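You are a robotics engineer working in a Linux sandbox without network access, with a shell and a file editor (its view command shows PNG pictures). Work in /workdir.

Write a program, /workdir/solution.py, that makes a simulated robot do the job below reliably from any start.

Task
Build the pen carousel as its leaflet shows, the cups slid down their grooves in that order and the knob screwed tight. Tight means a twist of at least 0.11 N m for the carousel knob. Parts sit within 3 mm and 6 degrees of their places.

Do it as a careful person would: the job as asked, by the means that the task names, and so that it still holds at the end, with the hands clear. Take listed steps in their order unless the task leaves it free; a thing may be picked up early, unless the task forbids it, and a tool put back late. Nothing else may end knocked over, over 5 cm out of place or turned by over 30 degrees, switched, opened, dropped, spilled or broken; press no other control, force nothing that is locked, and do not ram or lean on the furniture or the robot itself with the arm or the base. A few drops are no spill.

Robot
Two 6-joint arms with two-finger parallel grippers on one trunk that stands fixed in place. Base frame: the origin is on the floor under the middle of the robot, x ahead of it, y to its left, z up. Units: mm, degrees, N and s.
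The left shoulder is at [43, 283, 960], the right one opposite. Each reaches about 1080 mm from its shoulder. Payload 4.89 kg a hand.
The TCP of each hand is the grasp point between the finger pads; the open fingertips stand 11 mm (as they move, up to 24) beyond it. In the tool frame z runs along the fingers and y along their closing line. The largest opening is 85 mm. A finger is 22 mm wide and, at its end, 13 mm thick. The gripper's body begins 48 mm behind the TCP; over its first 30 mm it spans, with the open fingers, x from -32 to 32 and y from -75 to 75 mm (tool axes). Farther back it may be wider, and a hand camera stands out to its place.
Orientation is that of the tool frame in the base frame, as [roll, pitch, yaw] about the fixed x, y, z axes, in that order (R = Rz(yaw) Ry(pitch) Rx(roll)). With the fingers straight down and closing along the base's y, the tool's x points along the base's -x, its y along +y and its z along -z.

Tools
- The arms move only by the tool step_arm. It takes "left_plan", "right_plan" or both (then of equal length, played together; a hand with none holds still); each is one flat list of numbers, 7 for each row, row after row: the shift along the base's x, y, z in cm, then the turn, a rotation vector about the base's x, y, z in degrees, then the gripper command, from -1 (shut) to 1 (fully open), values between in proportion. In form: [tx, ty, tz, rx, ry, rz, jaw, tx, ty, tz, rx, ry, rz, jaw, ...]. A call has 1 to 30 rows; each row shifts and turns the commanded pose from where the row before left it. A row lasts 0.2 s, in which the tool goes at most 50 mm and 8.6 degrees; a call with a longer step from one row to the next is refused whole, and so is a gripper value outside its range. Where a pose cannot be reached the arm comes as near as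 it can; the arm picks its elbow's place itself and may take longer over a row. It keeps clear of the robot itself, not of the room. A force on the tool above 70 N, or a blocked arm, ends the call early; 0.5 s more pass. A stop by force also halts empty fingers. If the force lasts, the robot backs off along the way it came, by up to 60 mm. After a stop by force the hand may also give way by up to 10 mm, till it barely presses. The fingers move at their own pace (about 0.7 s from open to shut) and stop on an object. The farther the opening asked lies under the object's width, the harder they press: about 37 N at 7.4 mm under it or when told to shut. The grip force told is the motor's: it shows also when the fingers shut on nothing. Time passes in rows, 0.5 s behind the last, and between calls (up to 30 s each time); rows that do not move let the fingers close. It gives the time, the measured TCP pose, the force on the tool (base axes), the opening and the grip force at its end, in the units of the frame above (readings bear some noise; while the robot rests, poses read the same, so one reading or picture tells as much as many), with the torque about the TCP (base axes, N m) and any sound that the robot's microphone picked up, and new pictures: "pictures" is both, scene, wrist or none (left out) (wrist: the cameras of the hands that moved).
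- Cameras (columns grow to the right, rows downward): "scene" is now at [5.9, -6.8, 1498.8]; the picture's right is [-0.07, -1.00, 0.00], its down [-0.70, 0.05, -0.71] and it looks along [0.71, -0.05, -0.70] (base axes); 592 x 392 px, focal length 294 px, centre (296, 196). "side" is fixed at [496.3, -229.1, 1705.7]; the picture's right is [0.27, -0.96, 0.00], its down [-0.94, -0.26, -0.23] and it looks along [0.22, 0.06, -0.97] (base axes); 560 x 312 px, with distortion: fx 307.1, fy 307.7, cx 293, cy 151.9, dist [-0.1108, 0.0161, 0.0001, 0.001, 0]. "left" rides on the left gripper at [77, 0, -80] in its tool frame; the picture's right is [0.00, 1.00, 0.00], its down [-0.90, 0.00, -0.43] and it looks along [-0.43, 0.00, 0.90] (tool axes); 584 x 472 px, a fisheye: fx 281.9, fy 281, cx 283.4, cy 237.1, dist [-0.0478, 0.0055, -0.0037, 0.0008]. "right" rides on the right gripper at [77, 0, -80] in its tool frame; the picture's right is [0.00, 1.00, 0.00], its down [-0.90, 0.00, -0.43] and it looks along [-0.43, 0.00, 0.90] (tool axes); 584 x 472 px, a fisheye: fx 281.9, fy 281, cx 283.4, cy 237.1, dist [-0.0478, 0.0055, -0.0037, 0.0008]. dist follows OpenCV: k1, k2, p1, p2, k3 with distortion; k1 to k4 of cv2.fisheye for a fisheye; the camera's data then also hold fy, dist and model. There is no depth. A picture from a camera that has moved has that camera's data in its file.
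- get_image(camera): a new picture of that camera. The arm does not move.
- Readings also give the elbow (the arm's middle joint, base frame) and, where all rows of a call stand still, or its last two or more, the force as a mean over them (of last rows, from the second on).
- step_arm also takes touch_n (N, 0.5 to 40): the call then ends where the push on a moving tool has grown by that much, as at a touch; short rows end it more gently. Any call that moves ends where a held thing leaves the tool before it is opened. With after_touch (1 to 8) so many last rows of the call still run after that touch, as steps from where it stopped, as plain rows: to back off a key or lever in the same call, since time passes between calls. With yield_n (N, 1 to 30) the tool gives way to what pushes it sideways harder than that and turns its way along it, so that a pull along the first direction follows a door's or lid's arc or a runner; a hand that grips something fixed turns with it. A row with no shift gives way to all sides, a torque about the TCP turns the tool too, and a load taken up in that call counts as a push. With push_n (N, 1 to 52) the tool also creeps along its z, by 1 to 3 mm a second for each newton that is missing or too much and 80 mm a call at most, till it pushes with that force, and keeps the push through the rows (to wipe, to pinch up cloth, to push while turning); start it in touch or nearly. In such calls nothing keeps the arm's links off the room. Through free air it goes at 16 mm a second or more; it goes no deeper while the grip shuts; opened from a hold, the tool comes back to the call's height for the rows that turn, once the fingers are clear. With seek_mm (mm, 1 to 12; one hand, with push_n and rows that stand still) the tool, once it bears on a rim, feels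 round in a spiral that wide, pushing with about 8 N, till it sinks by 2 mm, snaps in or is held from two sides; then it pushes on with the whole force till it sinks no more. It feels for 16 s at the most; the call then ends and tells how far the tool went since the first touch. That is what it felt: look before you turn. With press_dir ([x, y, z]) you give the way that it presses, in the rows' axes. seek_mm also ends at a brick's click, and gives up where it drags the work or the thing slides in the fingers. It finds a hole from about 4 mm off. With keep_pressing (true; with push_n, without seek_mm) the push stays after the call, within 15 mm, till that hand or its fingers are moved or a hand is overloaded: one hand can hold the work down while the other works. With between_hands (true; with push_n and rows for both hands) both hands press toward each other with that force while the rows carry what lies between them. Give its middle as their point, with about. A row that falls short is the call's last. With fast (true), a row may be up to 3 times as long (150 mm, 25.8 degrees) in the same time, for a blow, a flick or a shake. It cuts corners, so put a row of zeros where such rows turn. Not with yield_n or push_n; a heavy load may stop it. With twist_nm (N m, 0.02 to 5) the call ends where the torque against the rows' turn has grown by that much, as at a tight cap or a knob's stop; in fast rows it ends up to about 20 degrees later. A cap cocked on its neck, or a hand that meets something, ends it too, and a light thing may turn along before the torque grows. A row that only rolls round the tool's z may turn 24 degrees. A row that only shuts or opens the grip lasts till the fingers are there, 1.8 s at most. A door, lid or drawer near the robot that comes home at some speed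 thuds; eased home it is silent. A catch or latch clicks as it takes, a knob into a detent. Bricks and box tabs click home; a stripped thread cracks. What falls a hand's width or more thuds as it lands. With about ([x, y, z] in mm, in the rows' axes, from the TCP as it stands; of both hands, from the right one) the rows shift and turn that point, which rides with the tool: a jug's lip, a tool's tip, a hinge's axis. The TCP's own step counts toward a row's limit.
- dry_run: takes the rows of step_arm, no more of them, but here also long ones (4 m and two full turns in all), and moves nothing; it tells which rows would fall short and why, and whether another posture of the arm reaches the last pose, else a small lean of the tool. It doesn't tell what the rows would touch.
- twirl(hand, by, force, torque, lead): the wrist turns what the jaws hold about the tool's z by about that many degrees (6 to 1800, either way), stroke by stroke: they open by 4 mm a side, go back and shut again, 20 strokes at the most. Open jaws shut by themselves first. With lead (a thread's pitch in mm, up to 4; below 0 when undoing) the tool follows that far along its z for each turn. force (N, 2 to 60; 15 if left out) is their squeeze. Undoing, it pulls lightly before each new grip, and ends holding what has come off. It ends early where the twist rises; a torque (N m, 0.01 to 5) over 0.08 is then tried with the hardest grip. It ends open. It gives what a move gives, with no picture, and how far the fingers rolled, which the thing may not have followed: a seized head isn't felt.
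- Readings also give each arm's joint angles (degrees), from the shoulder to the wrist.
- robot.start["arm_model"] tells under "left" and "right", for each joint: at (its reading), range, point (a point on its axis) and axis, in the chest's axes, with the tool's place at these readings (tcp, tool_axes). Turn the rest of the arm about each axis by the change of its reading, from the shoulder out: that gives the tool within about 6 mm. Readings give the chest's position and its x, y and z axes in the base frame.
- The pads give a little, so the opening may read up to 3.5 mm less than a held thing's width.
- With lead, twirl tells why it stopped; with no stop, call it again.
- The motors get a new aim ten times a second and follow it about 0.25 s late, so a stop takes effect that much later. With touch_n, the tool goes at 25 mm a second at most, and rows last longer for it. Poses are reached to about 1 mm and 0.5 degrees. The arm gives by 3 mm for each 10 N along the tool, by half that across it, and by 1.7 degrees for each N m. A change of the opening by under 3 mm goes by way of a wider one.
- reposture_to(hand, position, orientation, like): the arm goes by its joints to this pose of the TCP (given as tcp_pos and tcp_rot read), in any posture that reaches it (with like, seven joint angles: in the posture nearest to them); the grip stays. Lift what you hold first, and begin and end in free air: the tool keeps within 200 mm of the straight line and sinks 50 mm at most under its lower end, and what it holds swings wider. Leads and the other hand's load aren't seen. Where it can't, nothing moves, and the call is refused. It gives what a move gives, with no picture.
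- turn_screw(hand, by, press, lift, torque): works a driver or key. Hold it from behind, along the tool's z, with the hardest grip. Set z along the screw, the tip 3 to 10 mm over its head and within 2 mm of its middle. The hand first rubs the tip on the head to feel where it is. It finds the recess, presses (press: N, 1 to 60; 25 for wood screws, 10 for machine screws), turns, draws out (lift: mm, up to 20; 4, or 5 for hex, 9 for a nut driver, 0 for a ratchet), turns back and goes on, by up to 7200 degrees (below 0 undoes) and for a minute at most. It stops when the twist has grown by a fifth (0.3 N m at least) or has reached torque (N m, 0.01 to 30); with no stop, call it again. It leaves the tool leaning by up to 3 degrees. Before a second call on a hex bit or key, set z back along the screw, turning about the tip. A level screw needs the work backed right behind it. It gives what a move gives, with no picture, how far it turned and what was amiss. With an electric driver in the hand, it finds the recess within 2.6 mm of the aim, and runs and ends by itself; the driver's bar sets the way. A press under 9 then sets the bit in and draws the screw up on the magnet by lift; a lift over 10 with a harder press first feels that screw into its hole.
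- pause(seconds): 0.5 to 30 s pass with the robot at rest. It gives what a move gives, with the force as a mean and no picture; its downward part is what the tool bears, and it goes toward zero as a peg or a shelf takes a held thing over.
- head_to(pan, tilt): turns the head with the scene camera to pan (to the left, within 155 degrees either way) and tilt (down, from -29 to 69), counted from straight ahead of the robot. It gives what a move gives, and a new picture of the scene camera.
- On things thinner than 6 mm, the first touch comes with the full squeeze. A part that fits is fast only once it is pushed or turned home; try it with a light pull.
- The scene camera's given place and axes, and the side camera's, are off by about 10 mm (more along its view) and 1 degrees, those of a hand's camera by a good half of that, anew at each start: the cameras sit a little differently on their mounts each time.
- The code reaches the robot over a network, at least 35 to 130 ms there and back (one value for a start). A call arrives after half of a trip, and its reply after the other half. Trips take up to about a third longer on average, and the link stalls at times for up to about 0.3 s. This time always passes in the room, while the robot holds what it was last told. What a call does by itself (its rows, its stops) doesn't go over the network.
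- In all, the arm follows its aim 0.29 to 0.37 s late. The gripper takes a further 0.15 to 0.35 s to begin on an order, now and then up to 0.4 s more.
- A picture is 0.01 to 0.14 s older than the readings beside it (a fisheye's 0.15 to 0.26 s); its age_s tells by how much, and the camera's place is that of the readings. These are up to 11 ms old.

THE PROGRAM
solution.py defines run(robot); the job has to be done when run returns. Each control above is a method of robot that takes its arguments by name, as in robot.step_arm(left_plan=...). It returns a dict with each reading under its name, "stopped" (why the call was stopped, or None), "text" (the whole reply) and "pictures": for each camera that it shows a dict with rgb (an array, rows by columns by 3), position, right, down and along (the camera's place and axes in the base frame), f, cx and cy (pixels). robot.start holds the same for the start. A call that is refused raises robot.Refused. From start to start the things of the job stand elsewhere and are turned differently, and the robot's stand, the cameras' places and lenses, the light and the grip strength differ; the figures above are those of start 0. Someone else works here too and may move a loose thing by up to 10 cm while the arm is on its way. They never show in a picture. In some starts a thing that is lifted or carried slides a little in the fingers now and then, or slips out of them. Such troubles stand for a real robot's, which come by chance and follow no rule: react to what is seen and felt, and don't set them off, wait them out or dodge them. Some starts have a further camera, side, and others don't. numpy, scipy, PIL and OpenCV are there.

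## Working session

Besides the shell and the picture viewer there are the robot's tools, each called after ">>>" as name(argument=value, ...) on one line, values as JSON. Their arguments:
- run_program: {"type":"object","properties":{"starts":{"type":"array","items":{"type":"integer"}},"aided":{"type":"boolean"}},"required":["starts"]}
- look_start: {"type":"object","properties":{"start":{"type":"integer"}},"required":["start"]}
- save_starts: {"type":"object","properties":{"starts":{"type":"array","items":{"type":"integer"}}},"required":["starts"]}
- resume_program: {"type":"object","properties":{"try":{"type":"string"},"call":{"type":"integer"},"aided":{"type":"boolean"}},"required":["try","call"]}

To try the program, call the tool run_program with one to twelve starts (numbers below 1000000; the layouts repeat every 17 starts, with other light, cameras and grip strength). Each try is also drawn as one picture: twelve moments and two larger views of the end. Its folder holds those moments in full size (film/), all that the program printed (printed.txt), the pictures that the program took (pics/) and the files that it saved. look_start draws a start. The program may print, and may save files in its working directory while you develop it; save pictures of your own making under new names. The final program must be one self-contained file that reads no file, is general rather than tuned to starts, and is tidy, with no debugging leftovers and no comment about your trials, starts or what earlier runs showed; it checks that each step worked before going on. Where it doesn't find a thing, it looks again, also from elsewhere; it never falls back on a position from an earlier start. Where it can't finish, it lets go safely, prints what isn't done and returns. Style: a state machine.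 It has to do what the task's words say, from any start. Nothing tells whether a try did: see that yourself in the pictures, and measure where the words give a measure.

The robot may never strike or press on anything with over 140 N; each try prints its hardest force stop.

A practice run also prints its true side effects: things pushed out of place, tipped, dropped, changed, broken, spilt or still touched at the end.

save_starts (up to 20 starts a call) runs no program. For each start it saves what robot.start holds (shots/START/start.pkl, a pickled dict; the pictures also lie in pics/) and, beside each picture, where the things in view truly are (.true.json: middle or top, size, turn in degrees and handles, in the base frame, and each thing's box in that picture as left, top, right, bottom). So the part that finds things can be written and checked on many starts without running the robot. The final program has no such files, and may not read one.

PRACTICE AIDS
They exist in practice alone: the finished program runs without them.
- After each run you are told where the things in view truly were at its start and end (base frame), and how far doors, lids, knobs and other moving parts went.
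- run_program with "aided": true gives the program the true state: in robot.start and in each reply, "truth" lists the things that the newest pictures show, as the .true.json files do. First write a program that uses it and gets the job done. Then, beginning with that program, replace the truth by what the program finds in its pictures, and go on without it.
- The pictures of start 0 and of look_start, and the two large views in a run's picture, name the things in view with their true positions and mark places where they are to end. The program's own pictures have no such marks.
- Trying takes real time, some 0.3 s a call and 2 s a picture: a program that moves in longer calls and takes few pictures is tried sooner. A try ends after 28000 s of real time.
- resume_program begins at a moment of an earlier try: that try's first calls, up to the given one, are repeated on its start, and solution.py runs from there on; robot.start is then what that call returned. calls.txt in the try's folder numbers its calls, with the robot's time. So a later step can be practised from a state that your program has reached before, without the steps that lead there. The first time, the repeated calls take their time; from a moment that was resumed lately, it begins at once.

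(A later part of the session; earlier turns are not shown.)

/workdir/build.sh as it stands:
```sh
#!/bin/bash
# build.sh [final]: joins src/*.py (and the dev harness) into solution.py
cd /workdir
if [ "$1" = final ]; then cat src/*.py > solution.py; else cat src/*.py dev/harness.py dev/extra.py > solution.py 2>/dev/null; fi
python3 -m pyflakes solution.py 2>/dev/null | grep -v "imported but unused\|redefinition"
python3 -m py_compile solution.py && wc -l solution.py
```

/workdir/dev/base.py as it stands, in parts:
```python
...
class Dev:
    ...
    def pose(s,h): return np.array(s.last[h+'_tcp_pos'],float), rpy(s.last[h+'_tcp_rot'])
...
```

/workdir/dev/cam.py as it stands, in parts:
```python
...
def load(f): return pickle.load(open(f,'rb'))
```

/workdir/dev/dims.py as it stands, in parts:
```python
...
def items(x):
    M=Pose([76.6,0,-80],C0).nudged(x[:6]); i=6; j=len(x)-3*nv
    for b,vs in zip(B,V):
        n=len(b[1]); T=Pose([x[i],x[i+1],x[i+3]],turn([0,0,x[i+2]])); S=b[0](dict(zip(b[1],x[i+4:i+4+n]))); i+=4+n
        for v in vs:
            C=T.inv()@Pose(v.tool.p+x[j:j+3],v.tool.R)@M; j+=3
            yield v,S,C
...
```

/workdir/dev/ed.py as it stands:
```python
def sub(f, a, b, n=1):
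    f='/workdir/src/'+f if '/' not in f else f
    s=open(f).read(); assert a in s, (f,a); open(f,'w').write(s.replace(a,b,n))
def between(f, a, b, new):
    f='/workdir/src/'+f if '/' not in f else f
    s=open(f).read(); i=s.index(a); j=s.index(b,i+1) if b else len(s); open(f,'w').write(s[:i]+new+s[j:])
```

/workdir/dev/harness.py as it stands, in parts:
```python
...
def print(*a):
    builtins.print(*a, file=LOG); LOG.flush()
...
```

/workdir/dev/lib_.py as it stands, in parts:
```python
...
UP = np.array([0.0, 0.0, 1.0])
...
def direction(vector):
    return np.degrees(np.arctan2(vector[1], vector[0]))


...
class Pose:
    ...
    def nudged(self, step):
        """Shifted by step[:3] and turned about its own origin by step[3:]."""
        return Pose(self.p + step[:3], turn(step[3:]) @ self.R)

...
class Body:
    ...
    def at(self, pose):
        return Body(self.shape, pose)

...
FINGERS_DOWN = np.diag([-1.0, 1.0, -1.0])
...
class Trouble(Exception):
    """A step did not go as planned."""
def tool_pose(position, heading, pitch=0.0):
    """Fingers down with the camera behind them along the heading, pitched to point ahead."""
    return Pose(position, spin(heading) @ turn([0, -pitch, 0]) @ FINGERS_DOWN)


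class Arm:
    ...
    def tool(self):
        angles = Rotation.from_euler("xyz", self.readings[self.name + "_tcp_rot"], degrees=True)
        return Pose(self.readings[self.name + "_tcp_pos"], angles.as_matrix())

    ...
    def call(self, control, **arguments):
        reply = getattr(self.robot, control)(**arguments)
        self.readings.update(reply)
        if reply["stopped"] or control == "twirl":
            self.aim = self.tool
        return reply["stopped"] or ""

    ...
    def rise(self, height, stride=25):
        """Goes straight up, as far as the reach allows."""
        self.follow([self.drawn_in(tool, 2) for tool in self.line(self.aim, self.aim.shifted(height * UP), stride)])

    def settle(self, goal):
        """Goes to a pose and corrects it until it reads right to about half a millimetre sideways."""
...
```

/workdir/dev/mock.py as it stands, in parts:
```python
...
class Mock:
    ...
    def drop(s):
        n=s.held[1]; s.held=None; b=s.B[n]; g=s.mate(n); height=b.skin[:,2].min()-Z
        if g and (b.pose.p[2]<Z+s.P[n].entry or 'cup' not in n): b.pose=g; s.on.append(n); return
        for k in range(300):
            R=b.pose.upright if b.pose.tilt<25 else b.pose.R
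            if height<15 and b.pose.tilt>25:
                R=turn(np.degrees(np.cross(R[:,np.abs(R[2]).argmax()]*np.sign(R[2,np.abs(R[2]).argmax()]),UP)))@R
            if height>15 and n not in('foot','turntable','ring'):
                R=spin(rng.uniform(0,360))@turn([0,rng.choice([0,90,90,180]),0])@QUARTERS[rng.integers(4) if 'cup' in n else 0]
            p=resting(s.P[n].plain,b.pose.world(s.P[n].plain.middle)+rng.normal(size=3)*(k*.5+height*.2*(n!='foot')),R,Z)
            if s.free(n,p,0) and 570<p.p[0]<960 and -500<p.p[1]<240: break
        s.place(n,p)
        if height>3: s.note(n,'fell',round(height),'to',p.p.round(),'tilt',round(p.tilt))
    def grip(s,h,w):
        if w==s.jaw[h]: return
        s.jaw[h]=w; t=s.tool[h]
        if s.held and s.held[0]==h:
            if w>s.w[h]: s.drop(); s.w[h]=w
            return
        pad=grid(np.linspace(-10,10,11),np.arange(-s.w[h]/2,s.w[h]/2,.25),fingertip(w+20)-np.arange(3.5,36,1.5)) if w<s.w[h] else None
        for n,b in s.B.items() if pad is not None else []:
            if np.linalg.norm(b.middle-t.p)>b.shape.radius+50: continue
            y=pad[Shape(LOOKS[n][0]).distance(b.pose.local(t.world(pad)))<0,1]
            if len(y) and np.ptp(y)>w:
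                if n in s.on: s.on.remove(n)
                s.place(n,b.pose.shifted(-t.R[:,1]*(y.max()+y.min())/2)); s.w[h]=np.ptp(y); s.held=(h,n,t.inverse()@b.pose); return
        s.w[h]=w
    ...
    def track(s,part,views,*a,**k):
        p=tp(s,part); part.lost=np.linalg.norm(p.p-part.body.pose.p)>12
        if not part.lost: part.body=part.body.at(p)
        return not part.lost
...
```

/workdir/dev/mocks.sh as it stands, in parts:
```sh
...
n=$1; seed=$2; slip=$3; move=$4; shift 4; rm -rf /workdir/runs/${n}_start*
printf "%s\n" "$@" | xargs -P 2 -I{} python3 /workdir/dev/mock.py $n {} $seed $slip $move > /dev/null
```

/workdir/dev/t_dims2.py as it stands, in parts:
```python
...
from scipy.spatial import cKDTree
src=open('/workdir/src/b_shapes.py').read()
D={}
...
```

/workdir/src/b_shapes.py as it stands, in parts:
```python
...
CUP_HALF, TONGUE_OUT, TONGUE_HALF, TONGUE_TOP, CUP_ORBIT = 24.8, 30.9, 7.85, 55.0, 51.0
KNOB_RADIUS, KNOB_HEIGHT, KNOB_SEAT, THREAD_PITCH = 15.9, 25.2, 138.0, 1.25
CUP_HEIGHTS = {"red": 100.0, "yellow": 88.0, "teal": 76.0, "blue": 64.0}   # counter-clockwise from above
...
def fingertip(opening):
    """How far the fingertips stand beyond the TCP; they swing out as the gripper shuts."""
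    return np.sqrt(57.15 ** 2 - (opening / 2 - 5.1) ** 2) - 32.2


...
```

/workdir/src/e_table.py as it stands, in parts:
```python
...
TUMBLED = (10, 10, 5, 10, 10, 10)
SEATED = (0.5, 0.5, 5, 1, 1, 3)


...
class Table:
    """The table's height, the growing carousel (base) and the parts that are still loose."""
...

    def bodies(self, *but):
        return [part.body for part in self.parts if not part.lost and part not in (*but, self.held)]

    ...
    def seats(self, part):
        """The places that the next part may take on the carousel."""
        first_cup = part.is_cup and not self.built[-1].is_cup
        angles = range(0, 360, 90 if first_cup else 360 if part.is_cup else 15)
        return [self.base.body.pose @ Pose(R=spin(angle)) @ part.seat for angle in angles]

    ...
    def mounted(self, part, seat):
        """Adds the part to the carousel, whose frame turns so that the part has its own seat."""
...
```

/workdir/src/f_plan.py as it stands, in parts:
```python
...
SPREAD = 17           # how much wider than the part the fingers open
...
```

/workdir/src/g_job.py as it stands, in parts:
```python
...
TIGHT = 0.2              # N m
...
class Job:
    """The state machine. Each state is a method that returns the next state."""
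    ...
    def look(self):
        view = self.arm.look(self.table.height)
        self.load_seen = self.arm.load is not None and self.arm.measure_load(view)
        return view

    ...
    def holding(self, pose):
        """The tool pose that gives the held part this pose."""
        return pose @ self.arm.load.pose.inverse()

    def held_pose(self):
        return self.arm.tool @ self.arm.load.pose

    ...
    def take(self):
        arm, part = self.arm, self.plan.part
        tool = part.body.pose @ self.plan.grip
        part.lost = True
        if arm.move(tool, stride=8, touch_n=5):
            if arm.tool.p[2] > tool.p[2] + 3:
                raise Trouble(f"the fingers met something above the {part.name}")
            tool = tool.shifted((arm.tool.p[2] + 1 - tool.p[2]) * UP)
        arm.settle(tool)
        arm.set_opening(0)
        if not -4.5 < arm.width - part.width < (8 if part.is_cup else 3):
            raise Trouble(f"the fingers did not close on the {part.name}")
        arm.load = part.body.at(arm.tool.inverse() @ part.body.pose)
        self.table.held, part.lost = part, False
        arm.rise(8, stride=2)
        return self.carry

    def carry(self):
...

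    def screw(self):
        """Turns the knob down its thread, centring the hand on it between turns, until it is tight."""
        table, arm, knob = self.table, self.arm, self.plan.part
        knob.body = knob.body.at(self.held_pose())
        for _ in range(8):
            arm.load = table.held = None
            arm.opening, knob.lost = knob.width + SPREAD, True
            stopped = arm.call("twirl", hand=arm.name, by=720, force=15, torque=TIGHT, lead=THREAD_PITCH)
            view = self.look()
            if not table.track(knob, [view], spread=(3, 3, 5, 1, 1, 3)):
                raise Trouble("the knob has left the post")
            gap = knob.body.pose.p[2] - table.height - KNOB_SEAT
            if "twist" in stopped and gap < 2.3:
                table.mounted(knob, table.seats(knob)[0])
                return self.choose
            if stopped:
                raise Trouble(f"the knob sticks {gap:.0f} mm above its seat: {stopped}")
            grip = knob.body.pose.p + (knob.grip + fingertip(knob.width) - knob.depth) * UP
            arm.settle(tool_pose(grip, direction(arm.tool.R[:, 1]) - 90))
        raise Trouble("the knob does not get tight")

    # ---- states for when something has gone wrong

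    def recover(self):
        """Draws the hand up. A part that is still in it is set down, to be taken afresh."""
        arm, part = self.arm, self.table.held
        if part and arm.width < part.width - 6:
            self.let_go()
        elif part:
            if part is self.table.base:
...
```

```bash
cd /workdir && PYTHONPATH=dev python3 - <<'E'
from ed import *
between('g_job.py','    def screw(self):','    # ---- states for when something has gone wrong','''    def twirl(self, angle, **options):
        """Turns the knob on its thread; tells whether it resisted with the torque asked for."""
        arm, knob = self.arm, self.table.loose[0]
        arm.load = self.table.held = None
        arm.opening, knob.lost = knob.width + SPREAD, True
        lead = float(np.sign(angle) * THREAD_PITCH)
        return "torque asked for" in arm.call("twirl", hand=arm.name, by=angle, lead=lead, **options)

    def centre_on_knob(self):
        """Measures the knob and centres the open hand on it; gives its height over its seat."""
        table, arm, knob = self.table, self.arm, self.table.loose[0]
        if not table.track(knob, [self.look()], spread=ON_POST):
            raise Trouble("the knob is not seen on the post")
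        grip = knob.body.pose.p + (knob.grip + fingertip(knob.width) - knob.depth) * UP
        arm.settle(tool_pose(grip, direction(arm.tool.R[:, 1]) - 90))
        return knob.body.pose.p[2] - table.height - KNOB_SEAT

    def screw(self):
        """Turns the knob down its thread, two turns at a time, until it is tight."""
        table, knob = self.table, self.table.loose[0]
        knob.body = knob.body.at(self.held_pose())
        for _ in range(7):
            resists = self.twirl(720, force=15, torque=TIGHT)
            gap = self.centre_on_knob()
            if resists and gap < THREAD_LENGTH / 2:
                table.mounted(knob, table.seats(knob)[0])
                return self.choose
            if resists:
                break
        print(f"The knob does not get tight, {gap:.0f} mm above its seat.")
        return self.unscrew

    def unscrew(self):
        """Takes the knob off the post again, to be put on afresh."""
        table, arm, knob = self.table, self.arm, self.table.loose[0]
        for _ in range(7):
            self.twirl(-720, force=30)
            if arm.width < knob.width + 3:
                arm.opening = 0
                grasp = Pose([0, 0, knob.grip + fingertip(knob.width) - knob.depth], FINGERS_DOWN)
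                arm.load, table.held, knob.lost = knob.body.at(grasp), knob, False
                raise Trouble("the knob had to be taken off again")
            self.centre_on_knob()
        raise Trouble("the knob does not come off")

''')
sub('g_job.py','''        self.table.held, part.lost = part, False
        arm.rise(8, stride=2)''','''        self.table.held, part.lost = part, False
        if self.table.is_on_post(part):
            return self.screw
        arm.rise(8, stride=2)''')
sub('e_table.py','''    def bodies(self, *but):''','''    def is_on_post(self, part):
        offset = part.body.pose.p - self.base.body.pose.p
        return part.name == "knob" and np.hypot(*offset[:2]) < 8 and offset[2] > KNOB_SEAT - 8

    def bodies(self, *but):''')
sub('e_table.py','SEATED = (0.5, 0.5, 5, 1, 1, 3)','SEATED = (0.5, 0.5, 5, 1, 1, 3)\nON_POST = (2, 2, 5, 1, 1, 3)')
sub('b_shapes.py','KNOB_RADIUS, KNOB_HEIGHT, KNOB_SEAT, THREAD_PITCH = 15.9, 25.2, 138.0, 1.25','KNOB_RADIUS, KNOB_HEIGHT, KNOB_SEAT, THREAD_LENGTH, THREAD_PITCH = 15.9, 25.2, 138.0, 9.0, 1.25')
sub('dev/mock.py',"for n,b in s.B.items() if pad is not None else []:","for n,b in list(s.B.items())[::-1] if pad is not None else []:")
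sub('dev/mock.py',"if n in s.on: s.on.remove(n)\n","if n in s.on and n!='knob': s.on.remove(n)\n")
sub('dev/mock.py',"b.pose=g; s.on.append(n); return","b.pose=b.pose if n in s.on else g; s.on+=[n]*(n not in s.on); return")
E
cat > dev/extra.py <<'E'
# knob experiment on the bare post
_cal = Table.calibrate
def calibrate(s, v, m):
    _cal(s, v, m); s.loose.insert(0, s.loose.pop())
Table.calibrate = calibrate
_choose = Job.choose
def choose(s):
    return None if s.table.built else _choose(s)
Job.choose = choose
_entry = Job.at_entry
X = {'tilt': True, 'jam': True, 'lost': True}
def at_entry(s, height, offset=(0, 0)):
    t = _entry(s, height, offset)
    if X['tilt']:
        k = t @ s.arm.load.pose
        t = s.holding(k.nudged(np.r_[0, 0, 0, 0, TILT, 0]))
    return t
Job.at_entry = at_entry
_tw = Job.twirl
def twirl(s, angle, **o):
    r = _tw(s, angle, **o); X['tilt'] = False
    print('   TWIRL', angle, s.arm.readings['stopped'], s.arm.readings['text'].split('\n')[-4:], s.arm.width)
    if X['jam'] and not r: X['jam'] = False; return True
    if not X['jam'] and X['lost'] and angle > 0 and not r:
        X['lost'] = False; raise Trouble('test')
    return r
Job.twirl = twirl
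_run = run
def run(robot):
    global TILT
    TILT = 8 if robot.start['left_tcp_pos'][0] % 0.2 < 0.1 else 15
    print('TILT', TILT)
    _run(robot)
E
./build.sh
```

```text
1764 solution.py
```

>>> run_program(starts=[1,4,5], aided=true)

```text
start 1: the program ran to its end; ended at 498 s after 128 calls; force stops 0; side effects: none; picture: runs/019_start1/film.png
truly, at the start (base frame, mm): carousel foot middle [753.0, -27.0, 805.0], turned -94.0 degrees; bearing ring middle [617.0, -29.0, 734.0], turned 50.0 degrees; carousel turntable middle [833.0, 172.0, 786.0], turned -89.0 degrees; red pen cup middle [661.0, -270.0, 780.0], turned 118.0 degrees; yellow pen cup middle [639.0, -179.0, 774.0], turned 109.0 degrees; teal pen cup middle [804.0, -166.0, 768.0], turned 174.0 degrees; blue pen cup middle [892.0, -335.0, 762.0], turned -179.0 degrees; carousel knob middle [695.0, 158.0, 743.0], turned -102.0 degrees; teal washi tape roll middle [670.0, 300.0, 742.0], turned -90.0 degrees; yellow washi tape roll middle [780.0, 305.0, 737.0], turned -90.0 degrees; tape stand middle [710.0, 430.0, 761.0], turned -90.0 degrees; pink washi tape roll middle [860.0, 390.0, 737.0], turned -90.0 degrees
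truly, at the end (base frame, mm): carousel foot middle [754.0, -26.0, 805.0], turned -96.0 degrees; bearing ring middle [617.0, -29.0, 734.0], turned 50.0 degrees; carousel turntable middle [833.0, 172.0, 786.0], turned -89.0 degrees; red pen cup middle [661.0, -270.0, 780.0], turned 118.0 degrees; yellow pen cup middle [639.0, -179.0, 774.0], turned 109.0 degrees; teal pen cup middle [804.0, -166.0, 768.0], turned 174.0 degrees; blue pen cup middle [892.0, -335.0, 762.0], turned -179.0 degrees; carousel knob middle [754.0, -26.0, 881.0], turned 78.0 degrees; tape spindle middle [730.0, 570.0, 783.0], turned -90.0 degrees; tape stand middle [710.0, 430.0, 761.0], turned -90.0 degrees; teal washi tape roll middle [670.0, 300.0, 742.0], turned -90.0 degrees
built 1 t 497.5

start 4: the program ran to its end; ended at 524 s after 141 calls; force stops 0; side effects: none; picture: runs/019_start4/film.png
truly, at the start (base frame, mm): carousel foot middle [709.0, -62.0, 805.0], turned -86.0 degrees; bearing ring middle [892.0, -99.0, 734.0], turned 97.0 degrees; carousel turntable middle [751.0, 125.0, 786.0], turned -95.0 degrees; red pen cup middle [665.0, -233.0, 780.0], turned 69.0 degrees; yellow pen cup middle [764.0, -247.0, 774.0], turned -77.0 degrees; teal pen cup middle [834.0, -352.0, 768.0], turned 75.0 degrees; blue pen cup middle [856.0, -186.0, 762.0], turned 7.0 degrees; carousel knob middle [878.0, 86.0, 743.0], turned 51.0 degrees; teal washi tape roll middle [670.0, 300.0, 742.0], turned -90.0 degrees; yellow washi tape roll middle [780.0, 305.0, 737.0], turned -90.0 degrees; tape stand middle [710.0, 430.0, 761.0], turned -90.0 degrees
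truly, at the end (base frame, mm): carousel foot middle [707.0, -64.0, 805.0], turned -103.0 degrees; bearing ring middle [892.0, -99.0, 734.0], turned 97.0 degrees; carousel turntable middle [751.0, 125.0, 786.0], turned -95.0 degrees; red pen cup middle [665.0, -233.0, 780.0], turned 69.0 degrees; yellow pen cup middle [764.0, -247.0, 774.0], turned -77.0 degrees; teal pen cup middle [834.0, -352.0, 768.0], turned 75.0 degrees; blue pen cup middle [856.0, -186.0, 762.0], turned 7.0 degrees; carousel knob middle [707.0, -64.0, 881.0], turned 90.0 degrees; tape spindle middle [730.0, 570.0, 783.0], turned -90.0 degrees; tape stand middle [710.0, 430.0, 761.0], turned -90.0 degrees; teal washi tape roll middle [670.0, 300.0, 742.0], turned -90.0 degrees
built 1 t 524.4

start 5: the program ran to its end; ended at 494 s after 181 calls; force stops 0; side effects: none; picture: runs/019_start5/film.png
truly, at the start (base frame, mm): carousel foot middle [765.0, -78.0, 805.0], turned -105.0 degrees; bearing ring middle [619.0, 23.0, 734.0], turned 37.0 degrees; carousel turntable middle [782.0, 121.0, 786.0], turned -98.0 degrees; red pen cup middle [791.0, -388.0, 780.0], turned 141.0 degrees; yellow pen cup middle [898.0, -248.0, 774.0], turned 34.0 degrees; teal pen cup middle [790.0, -264.0, 768.0], turned -155.0 degrees; blue pen cup middle [683.0, -212.0, 762.0], turned 177.0 degrees; carousel knob middle [593.0, 218.0, 743.0], turned 59.0 degrees; teal washi tape roll middle [670.0, 300.0, 742.0], turned -90.0 degrees; yellow washi tape roll middle [780.0, 305.0, 737.0], turned -90.0 degrees; tape stand middle [710.0, 430.0, 761.0], turned -90.0 degrees
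truly, at the end (base frame, mm): carousel foot middle [766.0, -78.0, 805.0], turned -114.0 degrees; bearing ring middle [619.0, 23.0, 734.0], turned 37.0 degrees; carousel turntable middle [782.0, 121.0, 786.0], turned -98.0 degrees; red pen cup middle [791.0, -388.0, 780.0], turned 141.0 degrees; yellow pen cup middle [898.0, -248.0, 774.0], turned 34.0 degrees; teal pen cup middle [790.0, -264.0, 768.0], turned -155.0 degrees; blue pen cup middle [683.0, -212.0, 762.0], turned 177.0 degrees; carousel knob middle [766.0, -78.0, 881.0], turned -47.0 degrees; tape spindle middle [730.0, 570.0, 783.0], turned -90.0 degrees; tape stand middle [710.0, 430.0, 761.0], turned -90.0 degrees; teal washi tape roll middle [670.0, 300.0, 742.0], turned -90.0 degrees
built 1 t 494.3
```

```bash
cd /workdir && for s in 1 4 5; do grep -v "   locate\|   load\|track foot\|fingers rolled:.*\]$" runs/019_start$s/trace.txt | cut -c1-230 | head -60; done; cat runs/019_start1/printed.txt | tail -5; ls runs/019_start1
```

```text
TILT 8
[0 t=0] survey left ['foot', 'ring', 'turntable', 'red cup', 'yellow cup', 'teal cup', 'blue cup', 'knob']
   table 729.7136695807935 [array([ 78.13,  -7.91, -80.69]), array([ 78.74,  -0.94, -78.19])]
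   plan right knob mounts=True cost 20 lean 0->0 roll -3->-111 from [694. 158. 730.] to [753. -27. 868.] cpu 0.8
[44 t=64] approach right knob
   track knob True [0.78 0.83] [694.62 158.31 729.51] ERR [-0.4  0.3 -0.8] yaw 0.0 tilt 0.0/0 
[49 t=100] take right knob
   # 50 step_arm 5  [694.2, 159.5, 757.4] F [0.1, -0.8, 1.1] M [0.01, -0.02, -0.02] 
[53 t=107] carry right knob
[57 t=115] mate right knob
   # 64 step_arm 2.5 STOP [756.5, -25.9, 904.2] F [-1.6, -1.9, -3.9] M [-0.01, -0.11, 0.03] depth 4.2
[64 t=125] screw right knob
   # 65 twirl   [756.0, -26.8, 910.3] F [-0.1, 0.0, 0.3] M [0.02, -0.02, -0.01] 
   TWIRL 720 None ['chest axes: [[1.0, 0.0, 0.0], [0.0, 1.0, 0.0], [0.0, 0.0, 1.0]]', 'head pan, tilt: [-3.0, 44.7]', 'fingers rolled: 720.0', 'strokes: 5'] 47.0
   track knob True [0.55 0.91] [752.41 -26.65 872.38] ERR [ 0.1 -0.7 -1. ] yaw 0.0 tilt 7.6/0 
The knob does not get tight, 5 mm above its seat.
[68 t=185] unscrew right knob
   # 69 twirl  STOP [753.3, -27.3, 908.1] F [0.1, -0.5, -0.3] M [0.02, -0.03, 0.03] 
   TWIRL -720 it has come off its thread and is still held ['head pan, tilt: [-3.0, 44.7]', 'fingers rolled: -720.0', 'strokes: 5', 'stopped: it has come off its thread and is still held'] 30.8
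unscrew: the knob had to be taken off again
[69 t=239] recover right knob
   plan right knob mounts=False cost 16 lean 8->0 roll -139->-32 from [752. -27. 872.] to [ 888. -116.  730.] cpu 0.3
[69 t=239] carry right knob
[72 t=246] set_down right knob
   # 75 step_arm 5  [886.4, -115.6, 768.4] F [-0.1, -0.5, 0.2] M [0.02, -0.01, -0.04] depth 140.7
   # 76 step_arm 4 STOP [886.4, -115.8, 758.3] F [-0.2, 0.5, 1.5] M [-0.02, 0.01, 0.05] depth 150.8
[78 t=256] seek right ['knob']
   track knob True [0.72 0.88] [ 887.89 -116.18  729.72] ERR [-0.1 -0.2 -0.6] yaw 0.0 tilt 0.0/0 
   plan right knob mounts=True cost 20 lean 0->0 roll -17->10 from [ 888. -116.  730.] to [754. -26. 868.] cpu 0.5
[80 t=257] approach right knob
   track knob True [0.71 0.89] [ 887.7  -116.08  729.66] ERR [-0.3 -0.1 -0.6] yaw 0.0 tilt 0.0/0 
[84 t=261] take right knob
   # 85 step_arm 5  [888.1, -115.4, 757.2] F [-0.2, -0.6, -0.1] M [0.01, -0.01, -0.03] 
[88 t=268] carry right knob
[92 t=273] mate right knob
   # 98 step_arm 2.5 STOP [753.8, -26.4, 902.0] F [2.3, 0.5, 0.7] M [0.04, 0.05, -0.01] depth 5.9
[98 t=283] screw right knob
   # 99 twirl   [754.2, -25.9, 900.5] F [-0.5, -0.1, -0.3] M [-0.03, -0.02, -0.01] 
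   TWIRL 720 None ['chest axes: [[1.0, 0.0, 0.0], [0.0, 1.0, 0.0], [0.0, 0.0, 1.0]]', 'head pan, tilt: [-3.0, 44.7]', 'fingers rolled: 720.0', 'strokes: 6'] 47.5
screw: test
[99 t=338] recover right knob
[101 t=340] seek right ['knob']
   track knob True [0.74 0.59] [753.68 -26.02 872.5 ] ERR [-0.2  0.1 -0.8] yaw 0.0 tilt 0.8/0 
   plan right knob mounts=True cost 21 lean 1->0 roll -81->39 from [754. -26. 872.] to [754. -26. 868.] cpu 1.0
[103 t=341] approach right knob
   track knob True [0.67 0.9 ] [753.96 -26.21 872.55] ERR [ 0.  -0.4 -0.8] yaw 0.0 tilt 1.1/0 
[108 t=349] take right knob
   # 109 step_arm 5  [753.5, -26.9, 900.4] F [0.0, -0.9, 0.1] M [-0.01, -0.02, 0.02] 
[111 t=355] screw right knob
   # 112 twirl   [753.8, -26.5, 898.3] F [0.8, 0.5, 0.0] M [0.0, 0.05, -0.03] 
   TWIRL 720 None ['chest axes: [[1.0, 0.0, 0.0], [0.0, 1.0, 0.0], [0.0, 0.0, 1.0]]', 'head pan, tilt: [-3.0, 44.7]', 'fingers rolled: 720.0', 'strokes: 5'] 47.4
   track knob True [0.71 0.87] [754.13 -26.44 870.06] ERR [ 0.3 -0.7 -0.2] yaw 0.0 tilt 1.1/0 
   # 116 twirl   [753.6, -25.7, 895.8] F [-0.4, 0.7, -0.3] M [0.03, 0.02, -0.03] 
   TWIRL 720 None ['chest axes: [[1.0, 0.0, 0.0], [0.0, 1.0, 0.0], [0.0, 0.0, 1.0]]', 'head pan, tilt: [-3.0, 44.7]', 'fingers rolled: 720.0', 'strokes: 5'] 47.4
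   track knob True [0.71 0.86] [754.01 -26.25 867.42] ERR [ 0.1 -0.5 -0.9] yaw 0.0 tilt 1.0/0 
   # 123 twirl  STOP [753.3, -26.0, 895.5] F [-0.1, -0.3, -0.6] M [0.04, -0.01, 0.01] 
   TWIRL 720 the twist at the wrist rose to the torque asked for ['head pan, tilt: [-3.0, 44.7]', 'fingers rolled: 8.0', 'strokes: 2', 'stopped: the twist at the wrist rose to the torque asked for'] 47.2
   track knob True [0.7  0.88] [753.59 -26.62 867.37] ERR [-0.3 -0.8 -0.9] yaw 0.0 tilt 1.1/0 
Not done: the ring is not in its place.
Not done: the turntable is not in its place.
TILT 8
[0 t=0] survey left ['foot', 'ring', 'turntable', 'red cup', 'yellow cup', 'teal cup', 'blue cup', 'knob']
   table 730.2652080418047 [array([ 74.78,  -2.43, -74.84]), array([ 82.32,   1.16, -83.68])]
   plan left knob mounts=True cost 23 lean 0->0 roll -16->-79 from [878.  85. 730.] to [709. -62. 868.] cpu 0.5
[44 t=64] approach right knob
   track knob True [0.78 0.89] [878.47  85.77 730.39] ERR [ 0.5 -0.2  0.1] yaw 0.0 tilt 0.1/0 
[51 t=104] take left knob
   # 52 step_arm 5  [879.3, 87.8, 758.1] F [0.6, -0.5, -0.6] M [0.03, 0.0, 0.01] 
[56 t=112] carry left knob
[60 t=119] mate left knob
   # 68 step_arm 2.5 STOP [712.3, -62.1, 905.1] F [-1.1, 0.5, 0.0] M [0.02, -0.08, 0.0] depth 3.6
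[68 t=130] screw left knob
   # 69 twirl   [709.7, -62.4, 900.2] F [0.0, -1.4, -0.4] M [0.01, -0.02, 0.01] 
   TWIRL 720 None ['chest axes: [[1.0, 0.0, 0.0], [0.0, 1.0, 0.0], [0.0, 0.0, 1.0]]', 'head pan, tilt: [5.9, 34.7]', 'fingers rolled: 720.0', 'strokes: 5'] 46.8
   track knob True [0.59 0.87] [705.31 -61.98 873.63] ERR [ 0.8 -0.2  0.2] yaw 0.0 tilt 7.0/0 
The knob does not get tight, 5 mm above its seat.
[72 t=190] unscrew left knob
   # 73 twirl  STOP [706.5, -62.3, 910.3] F [-0.4, 0.0, 0.5] M [-0.02, 0.0, 0.0] 
   TWIRL -720 it has come off its thread and is still held ['head pan, tilt: [5.9, 34.7]', 'fingers rolled: -720.0', 'strokes: 5', 'stopped: it has come off its thread and is still held'] 30.6
unscrew: the knob had to be taken off again
[73 t=245] recover left knob
   plan left knob mounts=False cost 44 lean 7->0 roll -51->-101 from [705. -62. 874.] to [852. -20. 730.] cpu 0.3
[73 t=245] carry left knob
[76 t=254] set_down left knob
   # 79 step_arm 5  [849.9, -19.2, 769.0] F [-0.4, 0.5, 0.1] M [-0.01, 0.0, 0.02] depth 141.9
   # 80 step_arm 4 STOP [851.6, -19.4, 760.0] F [0.4, -0.9, 0.8] M [-0.02, -0.05, 0.0] depth 150.9
[82 t=263] seek left ['knob']
   track knob True [0.77 0.93] [851.49 -19.42 730.33] ERR [ 0.5 -0.4  0. ] yaw 0.0 tilt 0.0/0 
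   plan right knob mounts=True cost 23 lean 0->0 roll -109->-65 from [851. -19. 730.] to [709. -63. 868.] cpu 1.1
[84 t=264] approach left knob
   track knob True [0.68 0.94] [851.71 -19.2  729.99] ERR [ 0.7 -0.2 -0.3] yaw 0.0 tilt 0.0/0 
[91 t=282] take right knob
   # 92 step_arm 5  [852.3, -16.6, 758.0] F [0.0, -0.4, 0.6] M [0.02, 0.02, -0.02] 
[97 t=291] carry right knob
[101 t=296] mate right knob
   # 107 step_arm 2.5 STOP [705.8, -63.5, 907.6] F [1.2, 0.7, 0.1] M [-0.01, 0.0, -0.02] depth 2.2
[107 t=305] screw right knob
   # 108 twirl   [707.3, -63.2, 906.7] F [0.2, 0.2, 0.0] M [-0.01, 0.01, 0.01] 
   TWIRL 720 None ['chest axes: [[1.0, 0.0, 0.0], [0.0, 1.0, 0.0], [0.0, 0.0, 1.0]]', 'head pan, tilt: [5.9, 34.7]', 'fingers rolled: 720.0', 'strokes: 6'] 46.1
screw: test
[108 t=361] recover right knob
[110 t=364] seek right ['knob']
   track knob True [0.77 0.92] [707.45 -63.35 872.86] ERR [ 0.6 -0.5 -0.4] yaw 0.0 tilt 1.0/0 
   plan right knob mounts=True cost 21 lean 1->0 roll 26->85 from [707. -63. 873.] to [707. -62. 868.] cpu 0.7
[112 t=365] approach right knob
   track knob True [0.77 0.69] [707.32 -63.04 872.46] ERR [ 0.4  0.1 -0.8] yaw 0.0 tilt 0.6/0 
[117 t=372] take right knob
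   # 118 step_arm 5  [705.9, -62.4, 900.6] F [0.6, -0.2, -0.5] M [0.01, -0.01, 0.03] 
[121 t=379] screw right knob
   # 122 twirl   [707.6, -62.9, 896.7] F [0.5, 0.0, -0.4] M [-0.01, 0.03, -0.02] 
   TWIRL 720 None ['chest axes: [[1.0, 0.0, 0.0], [0.0, 1.0, 0.0], [0.0, 0.0, 1.0]]', 'head pan, tilt: [5.9, 34.7]', 'fingers rolled: 720.0', 'strokes: 5'] 46.4
   track knob True [0.71 0.9 ] [707.34 -63.75 870.17] ERR [ 0.2 -0.9 -0.1] yaw 0.0 tilt 0.7/0 
   # 129 twirl   [706.7, -63.7, 895.5] F [1.4, -0.7, -0.4] M [0.01, 0.01, 0.01] 
   TWIRL 720 None ['chest axes: [[1.0, 0.0, 0.0], [0.0, 1.0, 0.0], [0.0, 0.0, 1.0]]', 'head pan, tilt: [5.9, 34.7]', 'fingers rolled: 720.0', 'strokes: 5'] 46.8
   track knob True [0.7 0.9] [707.19 -63.71 867.78] ERR [ 0.  -0.9 -0.5] yaw 0.0 tilt 1.0/0 
   # 133 twirl  STOP [706.9, -63.6, 895.3] F [0.8, -0.1, -0.3] M [0.0, -0.01, 0.0] 
   TWIRL 720 the twist at the wrist rose to the torque asked for ['head pan, tilt: [5.9, 34.7]', 'fingers rolled: 80.0', 'strokes: 3', 'stopped: the twist at the wrist rose to the torque asked for'] 46.1
   track knob True [0.71 0.92] [707.43 -63.98 867.27] ERR [ 0.5 -0.2 -1. ] yaw 0.0 tilt 0.8/0 
Not done: the ring is not in its place.
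Not done: the turntable is not in its place.
TILT 15
[0 t=0] survey left ['foot', 'ring', 'turntable', 'red cup', 'yellow cup', 'teal cup', 'blue cup', 'knob']
   table 729.5190911515499 [array([ 73.5 ,  -2.71, -79.88]), array([ 71.09,  -5.3 , -75.26])]
   plan right knob mounts=True cost 20 lean 0->0 roll 19->119 from [593. 219. 730.] to [765. -78. 868.] cpu 0.8
[44 t=63] approach right knob
   track knob False [0.12 0.12] [592.62 218.59 729.52] ERR [-34.4  51.6  -0.8] yaw 0.0 tilt 0.0/0 
The knob is not where it was.
[49 t=98] seek right ['knob']
   track knob False [0.13 0.12] [592.62 218.59 729.52] ERR [-34.4  51.6  -0.8] yaw 0.0 tilt 0.0/0 
   plan right knob mounts=True cost 20 lean 0->0 roll -22->119 from [627. 168. 729.] to [765. -78. 868.] cpu 1.0
[51 t=99] approach right knob
   track knob True [0.78 0.61] [627.73 167.35 729.42] ERR [ 0.7  0.4 -0.9] yaw 0.0 tilt 0.1/0 
[54 t=105] take right knob
   # 55 step_arm 5  [627.3, 167.1, 757.5] F [0.2, -0.1, -0.5] M [0.0, 0.04, -0.04] 
[57 t=111] carry right knob
[61 t=118] mate right knob
   # 71 step_arm 2.5 STOP [770.9, -78.2, 908.7] F [0.3, 0.3, 0.8] M [0.02, -0.01, 0.0] depth -2.3
   # 72 step_arm 2.5 STOP [770.9, -78.2, 908.7] F [-0.2, -0.5, 1.1] M [0.01, -0.04, 0.01] depth -2.3
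   # 73 step_arm 2.5 STOP [770.9, -78.3, 908.7] F [-0.2, 0.3, 0.5] M [-0.03, 0.0, 0.0] depth -2.3
   # 79 step_arm 2.5 STOP [770.4, -77.6, 908.8] F [-0.1, 0.2, 0.6] M [-0.01, -0.01, 0.0] depth -2.4
   # 80 step_arm 2.5 STOP [770.5, -77.5, 908.8] F [0.1, 0.4, -0.6] M [-0.01, -0.02, 0.02] depth -2.4
   # 81 step_arm 2.5 STOP [770.6, -77.5, 908.7] F [0.2, -1.1, -0.3] M [-0.04, 0.02, -0.01] depth -2.3
   # 87 step_arm 2.5 STOP [769.9, -77.1, 909.1] F [0.6, 0.7, 0.6] M [0.02, 0.0, 0.01] depth -2.7
   # 88 step_arm 2.5 STOP [770.1, -77.1, 909.1] F [0.9, 0.4, 0.1] M [-0.02, -0.02, 0.02] depth -2.7
   # 89 step_arm 2.5 STOP [770.2, -77.1, 909.0] F [0.7, 0.2, 0.7] M [0.0, -0.05, 0.01] depth -2.6
   # 96 step_arm 2.5 STOP [770.4, -77.7, 909.1] F [0.7, -0.1, 0.1] M [0.0, -0.02, 0.01] depth -2.7
   # 97 step_arm 2.5 STOP [770.5, -77.6, 909.0] F [0.0, -0.7, 0.5] M [0.03, -0.02, 0.01] depth -2.6
   # 98 step_arm 2.5 STOP [770.6, -77.6, 909.0] F [0.3, 0.7, 0.5] M [0.0, -0.03, 0.01] depth -2.6
   # 105 step_arm 2.5 STOP [773.2, -78.0, 905.8] F [0.7, 0.9, -0.4] M [-0.01, -0.02, 0.02] depth 0.7
   # 112 step_arm 2.5 STOP [773.6, -79.1, 905.3] F [0.0, 0.8, -1.1] M [0.05, -0.04, -0.04] depth 2.4
[112 t=178] screw right knob
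   # 113 twirl  STOP [771.7, -78.3, 910.4] F [-0.5, 0.1, -0.3] M [0.03, -0.01, -0.04] 
   TWIRL 720 the twist at the wrist rose to the torque asked for ['head pan, tilt: [-4.8, 45.5]', 'fingers rolled: 370.0', 'strokes: 5', 'stopped: the twist at the wrist rose to the torque asked for'] 47.5
   track knob True [0.59 0.91] [763.3  -78.76 873.95] ERR [ 0.5  0.2 -1.8] yaw 0.0 tilt 14.6/0 
The knob does not get tight, 6 mm above its seat.
[117 t=225] unscrew right knob
   # 118 twirl  STOP [769.4, -80.0, 907.8] F [-0.4, 0.2, 0.6] M [-0.02, -0.01, 0.02] 
   TWIRL -720 it has come off its thread and is still held ['head pan, tilt: [-4.8, 45.5]', 'fingers rolled: -180.0', 'strokes: 2', 'stopped: it has come off its thread and is still held'] 31.6
unscrew: the knob had to be taken off again
[118 t=234] recover right knob
   plan right knob mounts=False cost 19 lean 15->0 roll 104->-95 from [763. -79. 874.] to [636. 112. 730.] cpu 0.3
[118 t=234] carry right knob
[121 t=244] set_down right knob
   # 124 step_arm 5  [634.0, 115.1, 768.0] F [-0.1, -0.2, 0.8] M [-0.01, 0.01, 0.0] depth 141.1
   # 125 step_arm 4 STOP [634.4, 114.3, 757.5] F [-0.2, -0.3, 0.8] M [-0.01, -0.02, 0.02] depth 151.6
[127 t=252] seek right ['knob']
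   track knob True [0.78 0.92] [636.41 111.59 729.59] ERR [ 0.4 -0.4 -0.7] yaw 0.0 tilt 0.0/0 
   plan right knob mounts=True cost 20 lean 0->0 roll -79->117 from [636. 112. 730.] to [764. -78. 867.] cpu 0.8
[129 t=253] approach right knob
   track knob True [0.78 0.9 ] [636.49 111.78 729.41] ERR [ 0.5 -0.2 -0.9] yaw 0.0 tilt 0.1/0 
[133 t=257] take right knob
   # 134 step_arm 5  [635.7, 111.9, 757.5] F [0.6, -0.4, 0.0] M [0.0, -0.01, 0.0] 
[137 t=264] carry right knob
[141 t=273] mate right knob
   # 150 step_arm 2.5 STOP [765.6, -78.3, 906.1] F [1.3, -0.2, 0.4] M [-0.04, 0.03, -0.01] depth 1.8
[150 t=283] screw right knob
   # 151 twirl   [766.5, -79.2, 904.8] F [-0.2, -1.1, 0.7] M [0.01, 0.01, 0.0] 
   TWIRL 720 None ['chest axes: [[1.0, 0.0, 0.0], [0.0, 1.0, 0.0], [0.0, 0.0, 1.0]]', 'head pan, tilt: [-4.8, 45.5]', 'fingers rolled: 720.0', 'strokes: 5'] 47.1
screw: test
[151 t=329] recover right knob
built 1 t 497.5
calls.txt
film
film.png
log.pkl
pics
printed.txt
solution.py
trace.txt
```

```bash
cd /workdir && PYTHONPATH=dev python3 - <<'E'
from ed import *
sub('g_job.py','''        knob.body = knob.body.at(self.held_pose())
        for _ in range(7):''','''        knob.body = knob.body.at(Pose(self.held_pose().p))
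        for _ in range(7):''')
E
mv dev/extra.py dev/extra_knob.py; : > dev/extra.py; ./build.sh
```

```text
1731 solution.py
```

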